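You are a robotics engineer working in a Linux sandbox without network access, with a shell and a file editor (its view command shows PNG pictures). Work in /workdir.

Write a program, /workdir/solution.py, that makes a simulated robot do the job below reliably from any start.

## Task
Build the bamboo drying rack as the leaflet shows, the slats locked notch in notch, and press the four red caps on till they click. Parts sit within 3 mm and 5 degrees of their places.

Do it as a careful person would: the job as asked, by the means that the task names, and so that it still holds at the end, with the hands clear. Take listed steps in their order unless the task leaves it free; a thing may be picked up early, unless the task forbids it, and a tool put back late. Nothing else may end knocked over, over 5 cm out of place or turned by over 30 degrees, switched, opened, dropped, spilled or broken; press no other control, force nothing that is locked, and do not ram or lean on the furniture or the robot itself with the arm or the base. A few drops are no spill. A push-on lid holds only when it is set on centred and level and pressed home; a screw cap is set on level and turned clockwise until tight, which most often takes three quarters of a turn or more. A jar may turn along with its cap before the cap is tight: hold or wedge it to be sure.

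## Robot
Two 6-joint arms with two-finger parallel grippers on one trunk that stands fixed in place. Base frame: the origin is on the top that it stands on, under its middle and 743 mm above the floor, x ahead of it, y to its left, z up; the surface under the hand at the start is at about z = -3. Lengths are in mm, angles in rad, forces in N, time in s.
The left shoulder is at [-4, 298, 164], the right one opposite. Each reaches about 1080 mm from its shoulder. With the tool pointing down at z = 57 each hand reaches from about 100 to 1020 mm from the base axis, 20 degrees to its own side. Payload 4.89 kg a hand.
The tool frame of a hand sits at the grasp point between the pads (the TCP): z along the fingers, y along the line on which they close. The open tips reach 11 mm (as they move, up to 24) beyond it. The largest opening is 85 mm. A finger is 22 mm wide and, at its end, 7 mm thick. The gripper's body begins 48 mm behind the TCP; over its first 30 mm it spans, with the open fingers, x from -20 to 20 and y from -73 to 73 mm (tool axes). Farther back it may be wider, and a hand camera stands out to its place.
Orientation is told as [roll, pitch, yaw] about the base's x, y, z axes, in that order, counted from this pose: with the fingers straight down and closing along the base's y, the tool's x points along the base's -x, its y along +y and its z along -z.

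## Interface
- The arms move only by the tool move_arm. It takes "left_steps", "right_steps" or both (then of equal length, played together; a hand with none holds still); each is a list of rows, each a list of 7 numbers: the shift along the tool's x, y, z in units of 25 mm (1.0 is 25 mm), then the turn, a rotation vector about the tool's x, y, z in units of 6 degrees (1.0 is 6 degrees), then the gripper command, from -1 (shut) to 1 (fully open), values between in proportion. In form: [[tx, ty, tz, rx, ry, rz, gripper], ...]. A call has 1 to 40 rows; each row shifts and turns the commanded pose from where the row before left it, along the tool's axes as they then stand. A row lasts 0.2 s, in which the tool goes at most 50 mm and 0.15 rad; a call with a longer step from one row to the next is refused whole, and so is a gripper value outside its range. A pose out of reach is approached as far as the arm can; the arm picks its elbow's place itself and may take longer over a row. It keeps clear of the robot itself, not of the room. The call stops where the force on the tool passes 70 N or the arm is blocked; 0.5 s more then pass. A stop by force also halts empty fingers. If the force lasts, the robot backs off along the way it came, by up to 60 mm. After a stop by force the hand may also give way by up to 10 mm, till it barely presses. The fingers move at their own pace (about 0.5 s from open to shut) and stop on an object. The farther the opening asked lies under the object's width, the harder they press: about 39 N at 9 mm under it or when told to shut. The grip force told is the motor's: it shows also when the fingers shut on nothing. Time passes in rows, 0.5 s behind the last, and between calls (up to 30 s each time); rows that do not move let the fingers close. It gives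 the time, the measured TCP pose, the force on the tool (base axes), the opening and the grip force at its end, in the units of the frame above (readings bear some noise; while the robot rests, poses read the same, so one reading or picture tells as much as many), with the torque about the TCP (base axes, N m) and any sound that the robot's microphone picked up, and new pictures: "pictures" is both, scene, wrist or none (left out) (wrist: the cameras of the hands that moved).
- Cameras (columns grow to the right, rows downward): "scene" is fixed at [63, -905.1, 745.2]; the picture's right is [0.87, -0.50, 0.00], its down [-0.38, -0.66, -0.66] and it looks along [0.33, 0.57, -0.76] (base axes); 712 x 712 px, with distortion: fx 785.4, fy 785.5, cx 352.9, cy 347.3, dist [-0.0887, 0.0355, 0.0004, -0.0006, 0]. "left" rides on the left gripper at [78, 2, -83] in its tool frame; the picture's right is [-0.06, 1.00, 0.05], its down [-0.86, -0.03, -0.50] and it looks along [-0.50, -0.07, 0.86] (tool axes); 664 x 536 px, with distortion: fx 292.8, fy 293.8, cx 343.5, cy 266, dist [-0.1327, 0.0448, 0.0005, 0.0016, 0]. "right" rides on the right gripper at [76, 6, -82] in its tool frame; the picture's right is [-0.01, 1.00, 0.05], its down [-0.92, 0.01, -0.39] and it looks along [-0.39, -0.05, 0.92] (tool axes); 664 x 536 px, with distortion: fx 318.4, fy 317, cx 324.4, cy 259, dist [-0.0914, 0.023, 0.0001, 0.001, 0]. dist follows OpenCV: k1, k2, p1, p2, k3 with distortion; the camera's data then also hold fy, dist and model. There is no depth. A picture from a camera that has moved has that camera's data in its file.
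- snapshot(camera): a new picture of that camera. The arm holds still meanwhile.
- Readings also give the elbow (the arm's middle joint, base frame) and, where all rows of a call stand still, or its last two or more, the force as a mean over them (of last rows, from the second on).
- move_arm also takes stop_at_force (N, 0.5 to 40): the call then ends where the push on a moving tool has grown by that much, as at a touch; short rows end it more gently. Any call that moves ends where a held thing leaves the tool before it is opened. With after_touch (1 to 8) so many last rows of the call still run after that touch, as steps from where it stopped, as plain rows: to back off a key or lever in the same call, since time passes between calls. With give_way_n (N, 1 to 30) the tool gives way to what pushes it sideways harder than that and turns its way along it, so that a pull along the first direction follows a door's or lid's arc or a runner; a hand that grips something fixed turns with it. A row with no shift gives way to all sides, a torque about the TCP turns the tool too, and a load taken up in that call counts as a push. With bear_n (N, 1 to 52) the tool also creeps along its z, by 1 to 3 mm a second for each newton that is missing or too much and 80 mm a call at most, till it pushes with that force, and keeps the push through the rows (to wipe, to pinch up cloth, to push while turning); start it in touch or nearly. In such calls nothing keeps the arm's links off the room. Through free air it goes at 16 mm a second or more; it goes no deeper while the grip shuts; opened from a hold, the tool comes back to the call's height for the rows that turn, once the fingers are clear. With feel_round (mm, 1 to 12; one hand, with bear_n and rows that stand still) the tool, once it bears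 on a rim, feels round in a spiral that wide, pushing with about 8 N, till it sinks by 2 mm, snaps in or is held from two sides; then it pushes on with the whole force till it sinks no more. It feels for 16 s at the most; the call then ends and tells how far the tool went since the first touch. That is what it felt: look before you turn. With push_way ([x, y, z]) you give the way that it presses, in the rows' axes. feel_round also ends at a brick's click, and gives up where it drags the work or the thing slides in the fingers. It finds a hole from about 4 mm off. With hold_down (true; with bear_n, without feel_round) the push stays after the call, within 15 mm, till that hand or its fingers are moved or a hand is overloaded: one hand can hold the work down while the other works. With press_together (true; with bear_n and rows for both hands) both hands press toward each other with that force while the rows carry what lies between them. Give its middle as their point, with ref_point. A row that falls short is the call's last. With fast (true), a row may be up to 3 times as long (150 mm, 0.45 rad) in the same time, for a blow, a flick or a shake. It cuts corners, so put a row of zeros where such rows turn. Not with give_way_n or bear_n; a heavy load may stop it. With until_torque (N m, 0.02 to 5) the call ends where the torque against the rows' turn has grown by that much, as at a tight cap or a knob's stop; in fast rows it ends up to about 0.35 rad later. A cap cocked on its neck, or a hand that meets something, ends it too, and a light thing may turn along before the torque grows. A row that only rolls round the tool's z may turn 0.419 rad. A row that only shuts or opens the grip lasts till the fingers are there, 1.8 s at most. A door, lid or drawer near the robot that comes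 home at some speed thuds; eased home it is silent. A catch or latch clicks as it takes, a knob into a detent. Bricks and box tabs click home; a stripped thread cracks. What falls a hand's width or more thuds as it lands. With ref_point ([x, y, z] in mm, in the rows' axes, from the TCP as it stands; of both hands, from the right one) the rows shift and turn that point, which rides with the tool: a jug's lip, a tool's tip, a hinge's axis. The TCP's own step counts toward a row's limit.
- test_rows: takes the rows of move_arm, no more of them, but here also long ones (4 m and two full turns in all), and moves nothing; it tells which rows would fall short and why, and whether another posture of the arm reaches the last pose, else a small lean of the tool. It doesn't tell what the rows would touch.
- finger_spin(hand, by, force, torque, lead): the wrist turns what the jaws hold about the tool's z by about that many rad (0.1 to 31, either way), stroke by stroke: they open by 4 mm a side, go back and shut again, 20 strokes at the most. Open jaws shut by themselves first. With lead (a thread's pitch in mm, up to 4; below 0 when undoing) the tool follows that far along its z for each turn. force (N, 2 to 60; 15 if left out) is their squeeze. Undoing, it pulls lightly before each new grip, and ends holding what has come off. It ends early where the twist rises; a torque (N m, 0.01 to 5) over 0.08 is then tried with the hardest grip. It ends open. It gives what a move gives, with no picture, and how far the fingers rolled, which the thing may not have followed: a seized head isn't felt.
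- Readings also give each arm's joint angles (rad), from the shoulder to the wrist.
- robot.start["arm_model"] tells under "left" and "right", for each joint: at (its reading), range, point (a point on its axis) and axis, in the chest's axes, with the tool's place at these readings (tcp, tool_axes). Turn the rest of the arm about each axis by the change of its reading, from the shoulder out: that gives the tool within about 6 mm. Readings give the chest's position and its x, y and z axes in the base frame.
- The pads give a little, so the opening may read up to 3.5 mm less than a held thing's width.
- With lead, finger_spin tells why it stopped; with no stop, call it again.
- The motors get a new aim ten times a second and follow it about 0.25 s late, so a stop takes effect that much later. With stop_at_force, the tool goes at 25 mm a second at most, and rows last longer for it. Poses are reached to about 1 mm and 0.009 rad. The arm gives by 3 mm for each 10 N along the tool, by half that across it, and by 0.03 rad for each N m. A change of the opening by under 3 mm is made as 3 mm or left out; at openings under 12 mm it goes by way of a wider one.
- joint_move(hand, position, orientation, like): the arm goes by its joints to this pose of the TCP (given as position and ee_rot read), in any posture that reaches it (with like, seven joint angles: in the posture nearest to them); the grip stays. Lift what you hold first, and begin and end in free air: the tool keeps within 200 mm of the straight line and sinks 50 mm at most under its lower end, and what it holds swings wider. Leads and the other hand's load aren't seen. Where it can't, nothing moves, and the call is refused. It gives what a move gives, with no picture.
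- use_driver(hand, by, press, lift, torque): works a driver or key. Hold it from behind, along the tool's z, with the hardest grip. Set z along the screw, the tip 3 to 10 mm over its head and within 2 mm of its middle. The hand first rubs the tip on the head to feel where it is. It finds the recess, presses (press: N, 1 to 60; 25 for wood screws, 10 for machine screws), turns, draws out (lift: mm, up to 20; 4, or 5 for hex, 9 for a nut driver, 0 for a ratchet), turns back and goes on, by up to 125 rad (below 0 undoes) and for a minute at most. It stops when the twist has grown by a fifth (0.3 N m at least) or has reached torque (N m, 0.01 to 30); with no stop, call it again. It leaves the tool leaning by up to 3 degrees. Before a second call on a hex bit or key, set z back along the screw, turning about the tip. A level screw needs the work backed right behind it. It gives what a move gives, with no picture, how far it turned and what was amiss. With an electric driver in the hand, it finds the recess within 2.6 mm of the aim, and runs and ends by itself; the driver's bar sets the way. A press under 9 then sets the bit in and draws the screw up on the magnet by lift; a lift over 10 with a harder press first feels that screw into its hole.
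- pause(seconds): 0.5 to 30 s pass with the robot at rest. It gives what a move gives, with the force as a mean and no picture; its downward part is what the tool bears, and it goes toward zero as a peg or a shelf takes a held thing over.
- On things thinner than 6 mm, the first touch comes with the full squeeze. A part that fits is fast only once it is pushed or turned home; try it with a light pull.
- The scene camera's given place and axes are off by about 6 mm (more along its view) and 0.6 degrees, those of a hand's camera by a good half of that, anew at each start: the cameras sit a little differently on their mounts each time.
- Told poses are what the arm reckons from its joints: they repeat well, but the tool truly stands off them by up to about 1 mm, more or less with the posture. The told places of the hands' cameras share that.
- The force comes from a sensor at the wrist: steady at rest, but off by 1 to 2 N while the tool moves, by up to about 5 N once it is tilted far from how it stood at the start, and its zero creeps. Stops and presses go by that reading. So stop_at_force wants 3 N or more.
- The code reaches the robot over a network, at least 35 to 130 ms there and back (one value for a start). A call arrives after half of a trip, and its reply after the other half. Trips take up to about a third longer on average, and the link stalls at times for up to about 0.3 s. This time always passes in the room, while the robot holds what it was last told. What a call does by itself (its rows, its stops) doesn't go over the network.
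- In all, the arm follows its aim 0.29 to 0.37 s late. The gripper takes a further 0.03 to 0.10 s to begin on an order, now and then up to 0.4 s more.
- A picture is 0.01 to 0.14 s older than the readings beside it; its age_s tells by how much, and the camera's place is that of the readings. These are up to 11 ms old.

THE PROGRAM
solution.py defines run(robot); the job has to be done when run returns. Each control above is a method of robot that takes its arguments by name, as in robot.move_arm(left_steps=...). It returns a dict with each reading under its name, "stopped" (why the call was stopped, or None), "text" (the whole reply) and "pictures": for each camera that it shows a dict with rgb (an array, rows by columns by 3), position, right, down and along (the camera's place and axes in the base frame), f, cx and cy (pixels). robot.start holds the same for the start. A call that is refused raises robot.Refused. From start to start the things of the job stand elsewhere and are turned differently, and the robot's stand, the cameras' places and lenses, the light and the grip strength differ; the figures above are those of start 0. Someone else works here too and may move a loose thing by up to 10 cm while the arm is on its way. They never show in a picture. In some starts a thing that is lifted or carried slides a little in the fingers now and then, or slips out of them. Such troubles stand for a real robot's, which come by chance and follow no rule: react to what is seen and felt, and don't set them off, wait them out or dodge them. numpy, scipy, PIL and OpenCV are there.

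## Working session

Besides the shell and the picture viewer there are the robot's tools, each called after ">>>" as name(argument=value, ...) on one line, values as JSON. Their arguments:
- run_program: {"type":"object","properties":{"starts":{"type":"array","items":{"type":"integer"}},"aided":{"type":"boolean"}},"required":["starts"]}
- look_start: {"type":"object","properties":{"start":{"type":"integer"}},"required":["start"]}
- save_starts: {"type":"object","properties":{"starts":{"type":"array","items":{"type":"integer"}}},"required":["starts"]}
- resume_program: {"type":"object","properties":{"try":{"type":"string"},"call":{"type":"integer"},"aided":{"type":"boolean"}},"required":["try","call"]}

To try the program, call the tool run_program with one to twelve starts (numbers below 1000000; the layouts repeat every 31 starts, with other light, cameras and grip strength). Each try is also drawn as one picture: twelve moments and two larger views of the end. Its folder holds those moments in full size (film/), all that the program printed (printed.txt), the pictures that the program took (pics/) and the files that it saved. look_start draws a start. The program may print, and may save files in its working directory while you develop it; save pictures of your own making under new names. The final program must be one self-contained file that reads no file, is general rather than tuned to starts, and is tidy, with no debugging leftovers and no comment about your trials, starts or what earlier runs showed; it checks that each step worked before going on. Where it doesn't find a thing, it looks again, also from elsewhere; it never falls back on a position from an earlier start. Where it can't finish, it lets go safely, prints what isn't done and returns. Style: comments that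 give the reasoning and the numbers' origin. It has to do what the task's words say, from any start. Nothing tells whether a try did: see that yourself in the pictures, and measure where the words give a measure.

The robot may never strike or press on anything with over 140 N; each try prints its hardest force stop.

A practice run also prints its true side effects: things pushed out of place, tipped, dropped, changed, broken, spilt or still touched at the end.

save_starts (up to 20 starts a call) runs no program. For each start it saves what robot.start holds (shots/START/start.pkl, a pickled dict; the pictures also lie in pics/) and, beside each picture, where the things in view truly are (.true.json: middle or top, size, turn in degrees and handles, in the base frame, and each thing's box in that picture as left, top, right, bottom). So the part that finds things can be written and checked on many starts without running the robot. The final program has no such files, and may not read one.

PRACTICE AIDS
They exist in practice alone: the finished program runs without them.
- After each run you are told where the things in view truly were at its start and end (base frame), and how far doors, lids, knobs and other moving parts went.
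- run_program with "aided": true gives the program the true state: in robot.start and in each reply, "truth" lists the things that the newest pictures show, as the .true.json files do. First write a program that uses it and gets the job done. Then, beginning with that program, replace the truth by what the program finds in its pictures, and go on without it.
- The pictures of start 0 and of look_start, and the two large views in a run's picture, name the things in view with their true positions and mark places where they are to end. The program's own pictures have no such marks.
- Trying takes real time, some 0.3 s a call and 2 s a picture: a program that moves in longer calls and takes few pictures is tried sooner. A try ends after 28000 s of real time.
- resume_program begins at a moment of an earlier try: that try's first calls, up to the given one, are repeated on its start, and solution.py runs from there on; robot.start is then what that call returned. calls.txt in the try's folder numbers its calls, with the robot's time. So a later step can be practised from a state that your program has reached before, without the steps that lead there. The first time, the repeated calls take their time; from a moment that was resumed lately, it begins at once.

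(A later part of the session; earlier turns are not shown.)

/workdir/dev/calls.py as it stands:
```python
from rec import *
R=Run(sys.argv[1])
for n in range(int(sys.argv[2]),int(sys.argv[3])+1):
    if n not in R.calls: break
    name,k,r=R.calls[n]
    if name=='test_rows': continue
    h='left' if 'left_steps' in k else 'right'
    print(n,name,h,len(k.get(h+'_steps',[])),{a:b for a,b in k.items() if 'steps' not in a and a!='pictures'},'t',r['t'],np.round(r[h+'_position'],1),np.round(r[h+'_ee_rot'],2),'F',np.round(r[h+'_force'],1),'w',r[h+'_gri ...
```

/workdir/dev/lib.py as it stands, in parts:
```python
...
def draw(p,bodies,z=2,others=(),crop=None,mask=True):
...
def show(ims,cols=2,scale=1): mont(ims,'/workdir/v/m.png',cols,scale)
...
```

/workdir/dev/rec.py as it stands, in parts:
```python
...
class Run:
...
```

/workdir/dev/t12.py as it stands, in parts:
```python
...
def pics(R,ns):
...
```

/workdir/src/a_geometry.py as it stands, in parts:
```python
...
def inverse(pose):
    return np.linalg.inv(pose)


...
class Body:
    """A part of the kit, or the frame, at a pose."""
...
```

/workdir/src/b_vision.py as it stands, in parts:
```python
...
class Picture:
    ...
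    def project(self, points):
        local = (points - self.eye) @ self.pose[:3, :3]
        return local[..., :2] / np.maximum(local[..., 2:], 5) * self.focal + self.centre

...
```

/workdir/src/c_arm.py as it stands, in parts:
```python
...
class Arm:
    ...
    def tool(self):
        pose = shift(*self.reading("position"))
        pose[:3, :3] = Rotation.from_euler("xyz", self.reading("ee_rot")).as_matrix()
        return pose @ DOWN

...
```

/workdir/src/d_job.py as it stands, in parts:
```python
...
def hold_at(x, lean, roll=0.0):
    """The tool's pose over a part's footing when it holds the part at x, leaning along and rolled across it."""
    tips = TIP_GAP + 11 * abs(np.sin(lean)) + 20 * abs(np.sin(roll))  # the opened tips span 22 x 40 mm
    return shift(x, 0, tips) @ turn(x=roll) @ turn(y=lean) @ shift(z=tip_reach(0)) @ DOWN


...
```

```bash
cd /workdir/dev && python3 calls.py 017_start39 287 292; python3 - <<'E'
from rec import *
R=Run('017_start39');print(R.calls[290][2]['text'][-500:])
R=Run('017_start59')
for n in range(209,247):
    c=R.calls[n]
    if 'short' in c[2]['text'] and n<224: print(n,c[2]['text'][:260])
E
grep -B1 "TROUBLE the part doesn" ../runs/017_*/say.txt | cut -c1-200; grep -A3 "^#[0-9]* cap" ../runs/01[67]_*/say.txt | grep held | cut -c1-150
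```

```text
287 move_arm right 3 {} t 549.6 [ 373.5 -238.    24.6] [-0.   -0.    0.01] F [-1.  -0.1  1.7] w 11.5 g 30.7  
288 move_arm right 12 {} t 552.8 [ 319.5 -193.1   97.7] [ 0.78 -0.    0.  ] F [-1.4  3.2 -0.2] w 11.5 g 30.2  
289 move_arm left 27 {} t 559.0 [ 244.9 -130.2  133.2] [-0.79 -0.01  0.  ] F [-0.3 -1.  -0.3] w 35.3 g 0.1  
290 move_arm left 25 {'stop_at_force': 6} t 564.8 [ 246.  -165.4   97.8] [-0.78 -0.01  0.  ] F [-0.5 -0.8 -0.4] w 35.3 g 0.1  
291 move_arm left 3 {} t 566.1 [ 246.  -144.7  119. ] [-0.78 -0.01  0.  ] F [-0.2 -0.8 -0.6] w 35.3 g 0.1  
292 move_arm left 1 {} t 567.0 [ 242.4 -143.2  119.4] [-0.79 -0.01 -0.01] F [-0.2 -0.5 -0.6] w 35.3 g 0.1  
12]
left_elbow: [165.0, 289.0, 554.2]
right_position: [319.5, -193.1, 97.7]
right_ee_rot: [0.784, -0.003, 0.002]
right_force: [-1.3, 3.4, -0.2]
right_ft_torque: [-0.25, -0.11, -0.16]
right_gripper_width: 11.5
right_grasp_force: 31.1
right_joint angles: [-0.318, -0.391, 0.0, 2.681, 1.991, 0.834, -0.436]
right_elbow: [-91.1, -363.1, 557.0]
left joints allow a turn about the tool's z of: [4.014, -1.92]
chest position: [0.0, 0.0, 163.9]
chest axes: [[1.0, 0.0, 0.0], [0.0, 1.0, 0.0], [0.0, 0.0, 1.0]]
211 left hand would fall short: row 9, 10, 11 (row 9: joint 3 at its end (1 is at the shoulder); short by 68.0 mm and 0.349 rad; another posture of the arm reaches the last pose)
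212 left hand would fall short: row 8, 9, 10, 11 (row 8: joint 3 at its end (1 is at the shoulder); short by 47.0 mm and 0.227 rad; another posture of the arm reaches the last pose)
213 left hand would fall short: row 9, 10, 11, 12, 13 (row 9: joint 3 at its end (1 is at the shoulder); short by 79.0 mm and 0.367 rad; another posture of the arm reaches the last pose)
214 left hand would fall short: row 9, 10, 11 (row 9: joint 3 at its end (1 is at the shoulder); short by 68.0 mm and 0.349 rad; another posture of the arm reaches the last pose)
215 left hand would fall short: row 8, 9, 10, 11, 12, 13 (row 8: joint 3 at its end (1 is at the shoulder); short by 38.0 mm and 0.157 rad; another posture of the arm reaches the last pose)
216 left hand would fall short: row 9, 10, 11 (row 9: joint 3 at its end (1 is at the shoulder); short by 68.0 mm and 0.349 rad; another posture of the arm reaches the last pose)
217 left hand would fall short: row 9, 10, 11 (row 9: joint 3 at its end (1 is at the shoulder); short by 68.0 mm and 0.349 rad; another posture of the arm reaches the last pose)
218 left hand would fall short: row 8, 9, 10, 11 (row 8: joint 3 at its end (1 is at the shoulder); short by 28.0 mm and 0.14 rad; another posture of the arm reaches the last pose)
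219 left hand would fall short: row 8, 9, 10, 11, 12, 13 (row 8: joint 3 at its end (1 is at the shoulder); short by 19.0 mm and 0.087 rad; another posture of the arm reaches the last pose)
220 left hand would fall short: row 9, 10, 11, 12, 13, 14 (row 9: joint 3 at its end (1 is at the shoulder); short by 69.0 mm and 0.279 rad; another posture of the arm reaches the last pose)
221 left hand would fall short: row 8, 9, 10, 11 (row 8: joint 3 at its end (1 is at the shoulder); short by 9.0 mm and 0.052 rad; another posture of the arm reaches the last pose)
222 left hand would fall short: row 9, 10, 11, 12, 13 (row 9: joint 3 at its end (1 is at the shoulder); short by 74.0 mm and 0.349 rad; another posture of the arm reaches the last pose)
223 left hand would fall short: row 9, 10, 11, 12 (row 9: joint 3 at its end (1 is at the shoulder); short by 63.0 mm and 0.297 rad; another posture of the arm reaches the last pose)
../runs/017_start32/say.txt-#638   held [0.5 0.0 0.0 0.0 0.0 0.0] 0.48 [0.5 0.4 0.5 1.0 1.0 1.0] 16.70
../runs/017_start32/say.txt:#638 TROUBLE the part doesn't lie in the fingers as it was taken
--
../runs/017_start35/say.txt-#478   held [1.0 0.1 0.0 0.0 0.0 -0.0] 0.48 [0.5 0.4 0.5 1.0 1.0 1.0] 17.30
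../runs/017_start35/say.txt:#478 TROUBLE the part doesn't lie in the fingers as it was taken
../runs/016_start33/say.txt-#399   held [0.8 0.1 0.0 0.0 -0.0 -0.0] 0.48 [0.5 0.4 0.5 1.0 1.0 1.0] 18.90
../runs/016_start33/say.txt-#434   held [0.5 0.2 0.0 0.0 0.0 0.0] 0.50 [0.5 0.3 0.5 1.0 1.0 1.0] 18.20
../runs/016_start33/say.txt-#452   held [0.0 0.1 0.0 0.0 0.0 0.0] 0.52 [0.4 0.3 0.5 1.0 1.0 1.0] 18.90
../runs/016_start33/say.txt-#470   held [-0.4 0.1 -0.1 0.0 -0.0 0.0] 0.68 [0.4 0.3 0.5 1.0 1.0 1.0] 18.90
../runs/016_start33/say.txt-#486   held [-0.1 0.1 0.0 0.0 0.0 -0.0] 0.46 [0.5 0.3 0.5 1.0 1.0 1.0] 18.90
../runs/016_start33/say.txt-#523   held [-0.1 -0.1 0.0 -0.0 0.0 -0.0] 0.50 [0.4 0.3 0.5 1.0 1.0 1.0] 18.90
../runs/016_start61/say.txt-#412   held [-0.0 0.3 -0.0 0.0 -0.0 -0.0] 0.56 [0.4 0.3 0.5 1.0 1.0 1.0] 18.40
../runs/016_start61/say.txt-#428   held [-0.5 0.3 -0.1 0.0 -0.0 0.0] 0.88 [0.4 0.2 0.5 1.0 1.0 1.0] 18.80
../runs/016_start61/say.txt-#448   held [-0.4 -0.0 -0.0 -0.0 0.0 0.0] 0.50 [0.3 0.2 0.5 1.0 1.0 1.0] 18.80
../runs/016_start61/say.txt-#466   held [1.2 0.0 0.0 0.0 -0.0 0.0] 0.55 [0.5 0.3 0.5 1.0 1.0 1.0] 18.80
../runs/017_start32/say.txt-#617   held [1.0 0.1 0.0 0.0 -0.0 -0.0] 0.54 [0.5 0.3 0.5 1.0 1.0 1.0] 16.70
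../runs/017_start32/say.txt-#638   held [0.5 0.0 0.0 0.0 0.0 0.0] 0.48 [0.5 0.4 0.5 1.0 1.0 1.0] 16.70
../runs/017_start35/say.txt-#395   held [1.1 0.1 0.1 0.0 0.0 0.0] 0.52 [0.5 0.3 0.5 1.0 1.0 1.0] 16.50
../runs/017_start35/say.txt-#459   held [-0.8 0.0 0.0 0.0 0.0 0.0] 0.54 [0.3 0.3 0.5 1.0 1.0 1.0] 17.30
../runs/017_start35/say.txt-#478   held [1.0 0.1 0.0 0.0 0.0 -0.0] 0.48 [0.5 0.4 0.5 1.0 1.0 1.0] 17.30
```

```bash
cd /workdir/dev && cat > t13.py <<'E'
from t12 import *
ims=[]
for run,n,sc in (('017_start32',638,.94),('017_start35',478,.953),('016_start61',466,1.045),('016_start61',428,1.045),('016_start33',486,1.06),('017_start35',459,.953)):
    R=Run(run);p=pics(R,[n])[0]
    cap=Body('cap',p.tool@inverse(hold_at(0,0)),sc)
    c=p.project(cap.middle).astype(int)
    im=draw(p,[cap],5,crop=(c[0]-45,c[1]-45,c[0]+45,c[1]+45));ims.append((255*(im/255)**.6).astype('uint8'))
show(ims,3)
R=Run('017_start39')
for n in (288,289,290): print(R.calls[n][2]['stopped'], np.sum(list(R.calls[n][1].values())[0],0))
E
python3 t13.py; grep "^#28[4-9]" ../runs/017_start39/say.txt
```

```text
None [  2.15   1.67  -2.38  -7.5   -0.05   0.09 -12.  ]
None [ 2.42 -6.49 19.14  7.5  -0.07  0.08 -4.5 ]
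None [-0.    0.    2.    0.   -0.    0.   -4.17]
#284   part [-0.2 -0.1 -0.0 0.0 -0.0 0.9] 0.96 (0.95 0.00 1.00) 0.20
#285   part [-0.0 0.0 -0.0 -0.0 -0.0 -0.2] 0.96 (0.97 0.00 1.00) 0.12
#288   held [-0.1 -0.0 1.6 0.0 10.4 -0.3] 0.92 [0.3 0.1 0.5 3.0 6.8 1.0] 11.50
```

View /workdir/v/m.png

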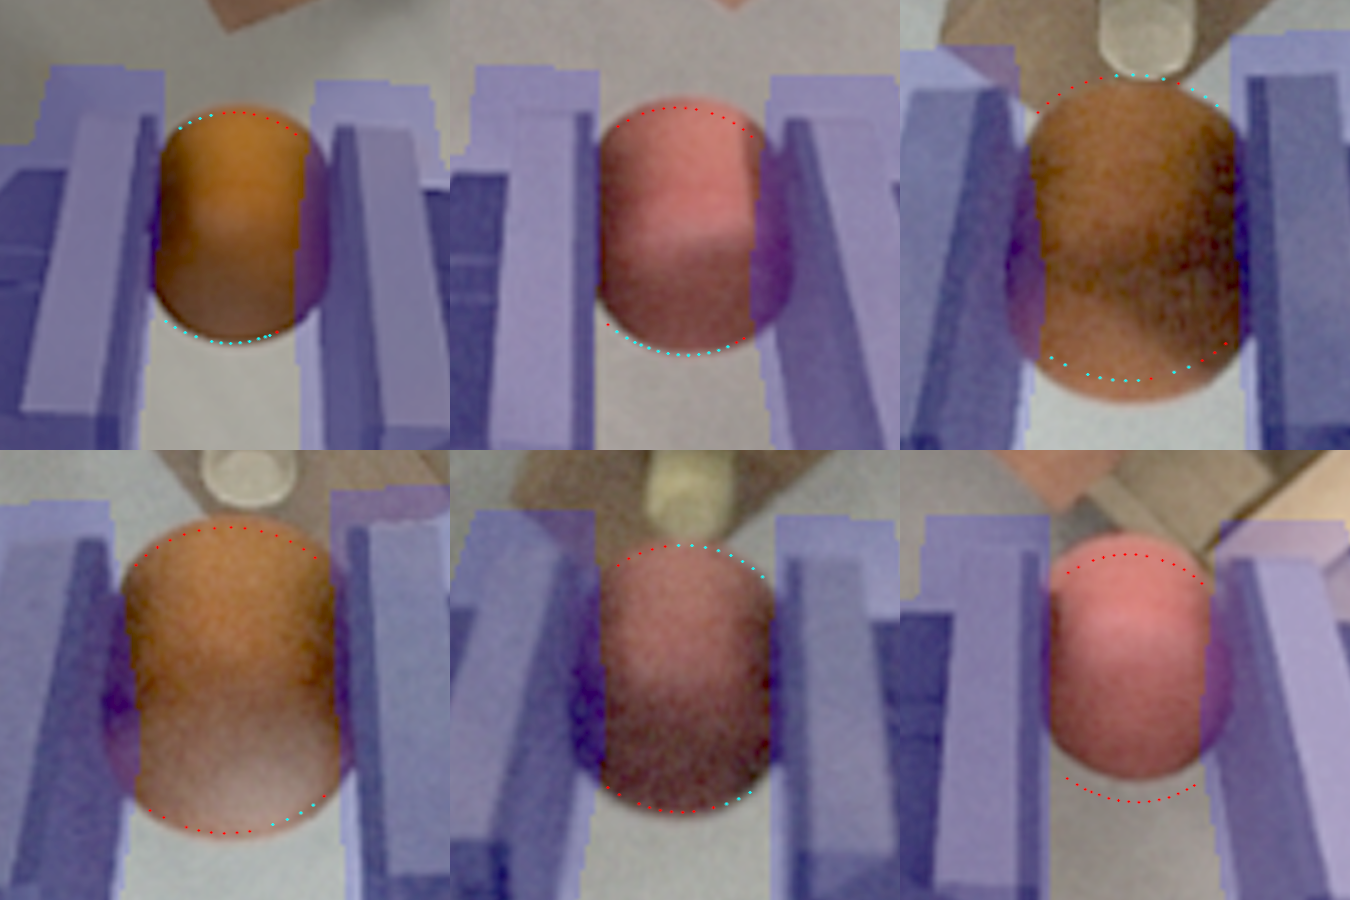

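```bash
cd /workdir && cat build.sh && wc -l src/*.py && cat src/a_geometry.py
```

```text
#!/bin/bash
cd /workdir
if [ "$1" = final ]; then for f in src/[a-y]_*.py; do grep -v '#DEV' $f; echo; echo; done | sed -e :a -e '/^\n*$/{$d;N;ba' -e '}' > solution.py
else for f in src/[a-z]_*.py; do cat $f; echo; echo; done > solution.py; fi
python3 -c "import ast;ast.parse(open('solution.py').read())" && wc -l solution.py
  211 src/a_geometry.py
  470 src/b_vision.py
  211 src/c_arm.py
  706 src/d_job.py
   46 src/z_dev.py
 1644 total
import itertools

import cv2
import numpy as np
from scipy.spatial.transform import Rotation

# ------------------------------------------------------------------ poses
# A pose is a 4 x 4 matrix; lengths are in mm, angles in rad.

UP = np.array([0.0, 0.0, 1.0])


def shift(x=0.0, y=0.0, z=0.0):
    pose = np.eye(4)
    pose[:3, 3] = x, y, z
    return pose


def turn(x=0.0, y=0.0, z=0.0):
    pose = np.eye(4)
    pose[:3, :3] = cv2.Rodrigues(np.array([x, y, z], float))[0]
    return pose


def turn_about(point, x=0.0, y=0.0, z=0.0):
    return shift(*point) @ turn(x, y, z) @ shift(*np.negative(point))


def inverse(pose):
    return np.linalg.inv(pose)


def apply(pose, points):
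    return np.asarray(points, float) @ pose[:3, :3].T + pose[:3, 3]


def rotvec(pose):
    return Rotation.from_matrix(pose[:3, :3]).as_rotvec()


def heading(pose):
    return np.arctan2(pose[1, 0], pose[0, 0])


def wrap(angle):
    return (angle + np.pi) % (2 * np.pi) - np.pi


def norm(vectors):
    return np.linalg.norm(vectors, axis=-1)


def flat(x, y, z, yaw):
    return shift(x, y, z) @ turn(z=yaw)


def corners(low, high):
    return np.array(list(itertools.product(*zip(low, high))), float)


DOWN = np.diag([-1.0, 1.0, -1.0, 1.0])  # the tool's axes at roll = pitch = yaw = 0


def tip_reach(opening):
    """How far the finger tips stand beyond the TCP: they swing on an arc, 11 mm open, 24 shut."""
    return np.sqrt(57.5 ** 2 - (opening / 2 - 5.7) ** 2) - 33.4


# ------------------------------------------------------------------ the kit
# Sizes are those of a kit whose frame is 280 x 220 mm, measured on close pictures of the
# parts. A kit differs from it by one common factor, which the program measures.
# A part's origin is the middle of its underside; its x runs along its length.

SIZE = {"frame": (280, 220, 56), "long": (269, 12, 16), "short": (209, 12, 16),
        "rail": (280, 20, 12), "cap": (18, 18, 16)}
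LONG_SEATS = (-60, -20, 20, 60)  # y of the pockets in the frame's short sides
SHORT_SEATS = (-75, -25, 25, 75)  # x of the pockets in its long sides
PEG_X, PEG_Y = 122, 100
SEAT_Z = {"long": 12, "short": 18, "rail": 34, "cap": 46}  # a seated part's underside
MOUTH_Z = {"long": 28, "short": 34, "rail": 56, "cap": 56}  # where it first meets its seat
NOTCH = 6.7  # half the width of a notch or pocket, to the middle of its chamfer


def teeth(half_length, notches):
    """The stretches of a bar that are left between its notches."""
    cuts = [-half_length] + [n + side * NOTCH for n in notches for side in (-1, 1)] + [half_length]
    return list(zip(cuts[::2], cuts[1::2]))


def boxes_of(kind):
    """A part as a union of boxes, each a lower and an upper corner."""
    if kind == "frame":
        half = [[(-140, 90, 0), (140, 110, 18)], [(-140, 105, 0), (140, 110, 34)],
                [(120, -90, 0), (140, 90, 12)], [(135, -90, 0), (140, 90, 28)]]
        half += [[(a, 90, 0), (b, 105, 34)] for a, b in teeth(140, SHORT_SEATS)]
        half += [[(120, a, 0), (135, b, 28)] for a, b in teeth(90, LONG_SEATS)]
        half = np.array(half, float)
        return np.sort(np.concatenate([half, half * [-1, -1, 1]]), axis=1)
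    x, y, z = np.array(SIZE[kind]) / [2, 2, 1]
    if kind == "long":
        return np.array([[(-x, -y, 0), (x, y, 11)]]
                        + [[(a, -y, 11), (b, y, z)] for a, b in teeth(x, SHORT_SEATS)])
    if kind == "short":
        return np.array([[(-x, -y, 5), (x, y, z)]]
                        + [[(a, -y, 0), (b, y, 5)] for a, b in teeth(x, LONG_SEATS)])
    return np.array([[(-x, -y, 0), (x, y, z)]])


def within(boxes, points):
    return ((points[:, None] > boxes[:, 0]) & (points[:, None] < boxes[:, 1])).all(2).any(1)


def ring(radius, z, count=24):
    angles = np.arange(count) * 2 * np.pi / count
    return np.c_[radius * np.cos(angles), radius * np.sin(angles), np.full(count, z)]


def edges_of(kind):
    """Points on the part's convex edges, each with the normals of the two faces that meet there."""
    boxes, axes, found = boxes_of(kind), np.eye(3), []
    for index, box in enumerate(boxes):
        for along, i, j in itertools.product(range(3), (0, 1), (0, 1)):
            u, v = (along + 1) % 3, (along + 2) % 3
            first, second = axes[u] * (2 * i - 1), axes[v] * (2 * j - 1)
            low, high = box[:, along]
            points = np.zeros((int(np.sqrt(high - low) * 1.3 + (high - low) / 12), 3))
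            points[:, along] = np.linspace(low + 2.05, high - 2.05, len(points))
            points[:, u], points[:, v] = box[i, u], box[j, v]
            bare = ~within(boxes[:index], points - 0.1 * (first + second))
            if kind != "frame" and along == 1:  # a notch's lips are bevelled, so they show no one edge
                bare &= abs(points[:, 0]) == SIZE[kind][0] / 2
            for probe in (first - second, second - first, first + second):
                bare &= ~within(boxes, points + 0.1 * probe)
            found += [(point, first, second) for point in points[bare]]
    if kind == "rail":
        for x, spoke in itertools.product((-PEG_X, PEG_X), ring(1, 0, 12)):
            found.append((spoke * HOLE_RADIUS + [x, 0, SIZE[kind][2]], UP, -spoke))
    return np.array(found).transpose(1, 0, 2)


HOLE_RADIUS = 4.2
BOXES = {kind: boxes_of(kind) for kind in SIZE}
EDGES = {kind: edges_of(kind) for kind in SIZE}
PEGS = [[(x - 4, y - 4, 34), (x + 4, y + 4, 56)] for x in (-PEG_X, PEG_X) for y in (-PEG_Y, PEG_Y)]
SOLIDS = dict(BOXES, frame=np.concatenate([BOXES["frame"], PEGS]))
CAP_SKIN = np.concatenate([ring(7.7, 0), ring(8.7, 1.5), ring(8.7, 13.8), ring(6.8, 16)])  # a bevelled drum


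class Body:
    """A part of the kit, or the frame, at a pose."""

    def __init__(self, kind, pose, scale):
        self.kind, self.pose, self.scale = kind, pose, scale
        self.match = 0.0  # the share of its edges in view that the last fit found
        self.spread = np.full(6, np.inf)  # that fit's uncertainty, in the body's own axes

    @property
    def size(self):
        return np.array(SIZE[self.kind]) * self.scale

    @property
    def middle(self):
        return apply(self.pose, [0, 0, self.size[2] / 2])

    @property
    def ends(self):
        length, _, height = self.size
        return apply(self.pose, [[-length / 2, 0, height / 2], [length / 2, 0, height / 2]])

    def footing(self, quarters=None):
        """In the part's axes: the middle of the face that it lies on after so many quarter turns from
        upright (as it lies now, if left out), with z pointing up through the part. A bar rolls about
        its length, a cap tips about a diameter."""
        angle = (self.stance if quarters is None else quarters) * np.pi / 2
        tumble = turn(y=angle) if self.kind == "cap" else turn(x=angle)
        return shift(z=self.size[2] / 2) @ tumble @ shift(z=-abs(tumble[:3, 2]) @ self.size / 2)

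    @property
    def stance(self):
        """By how many quarter turns the part has tumbled from upright."""
        return max(range(4), key=lambda quarters: (self.pose @ self.footing(quarters))[2, 2])

    def at(self, pose):
        return Body(self.kind, pose, self.scale)

    def place(self, points):
        return apply(self.pose, np.asarray(points) * self.scale)

    def hulls(self):
        if self.kind == "cap":
            return [self.place(CAP_SKIN)]
        return [self.place(corners(*box)) for box in SOLIDS[self.kind]]

    def hides(self, eye, points):
        """Which points this body hides from the eye (the slab test of rays against boxes)."""
        local = inverse(self.pose)
        eye, points = apply(local, eye) / self.scale, apply(local, points) / self.scale
        boxes = BOXES[self.kind] + np.array([[0.15], [-0.15]])  # so that no edge hides itself
        reach = (boxes - eye)[None] / (points - eye + 1e-9)[:, None, None]
        enter, leave = reach.min(2).max(2), reach.max(2).min(2)
        return ((enter < leave) & (enter < 1) & (leave > 0)).any(1)

    def gap(self, points, radii=0):
        """The least distance from this body of these points, or of balls around them."""
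        local, boxes = apply(inverse(self.pose), points)[:, None], SOLIDS[self.kind] * self.scale
        return (norm(local - local.clip(boxes[:, 0], boxes[:, 1])).min(1) - radii).min()

    def overlaps(self, other):
        """Does the other lie along this body and mostly within it, so that they can't both be there?"""
        points = (np.linspace(*other.ends, 7)[1:-1] - self.middle) @ self.pose[:3, :3]
        return (abs(points) < self.size / 2 + 4).all(1).sum() >= 3
```

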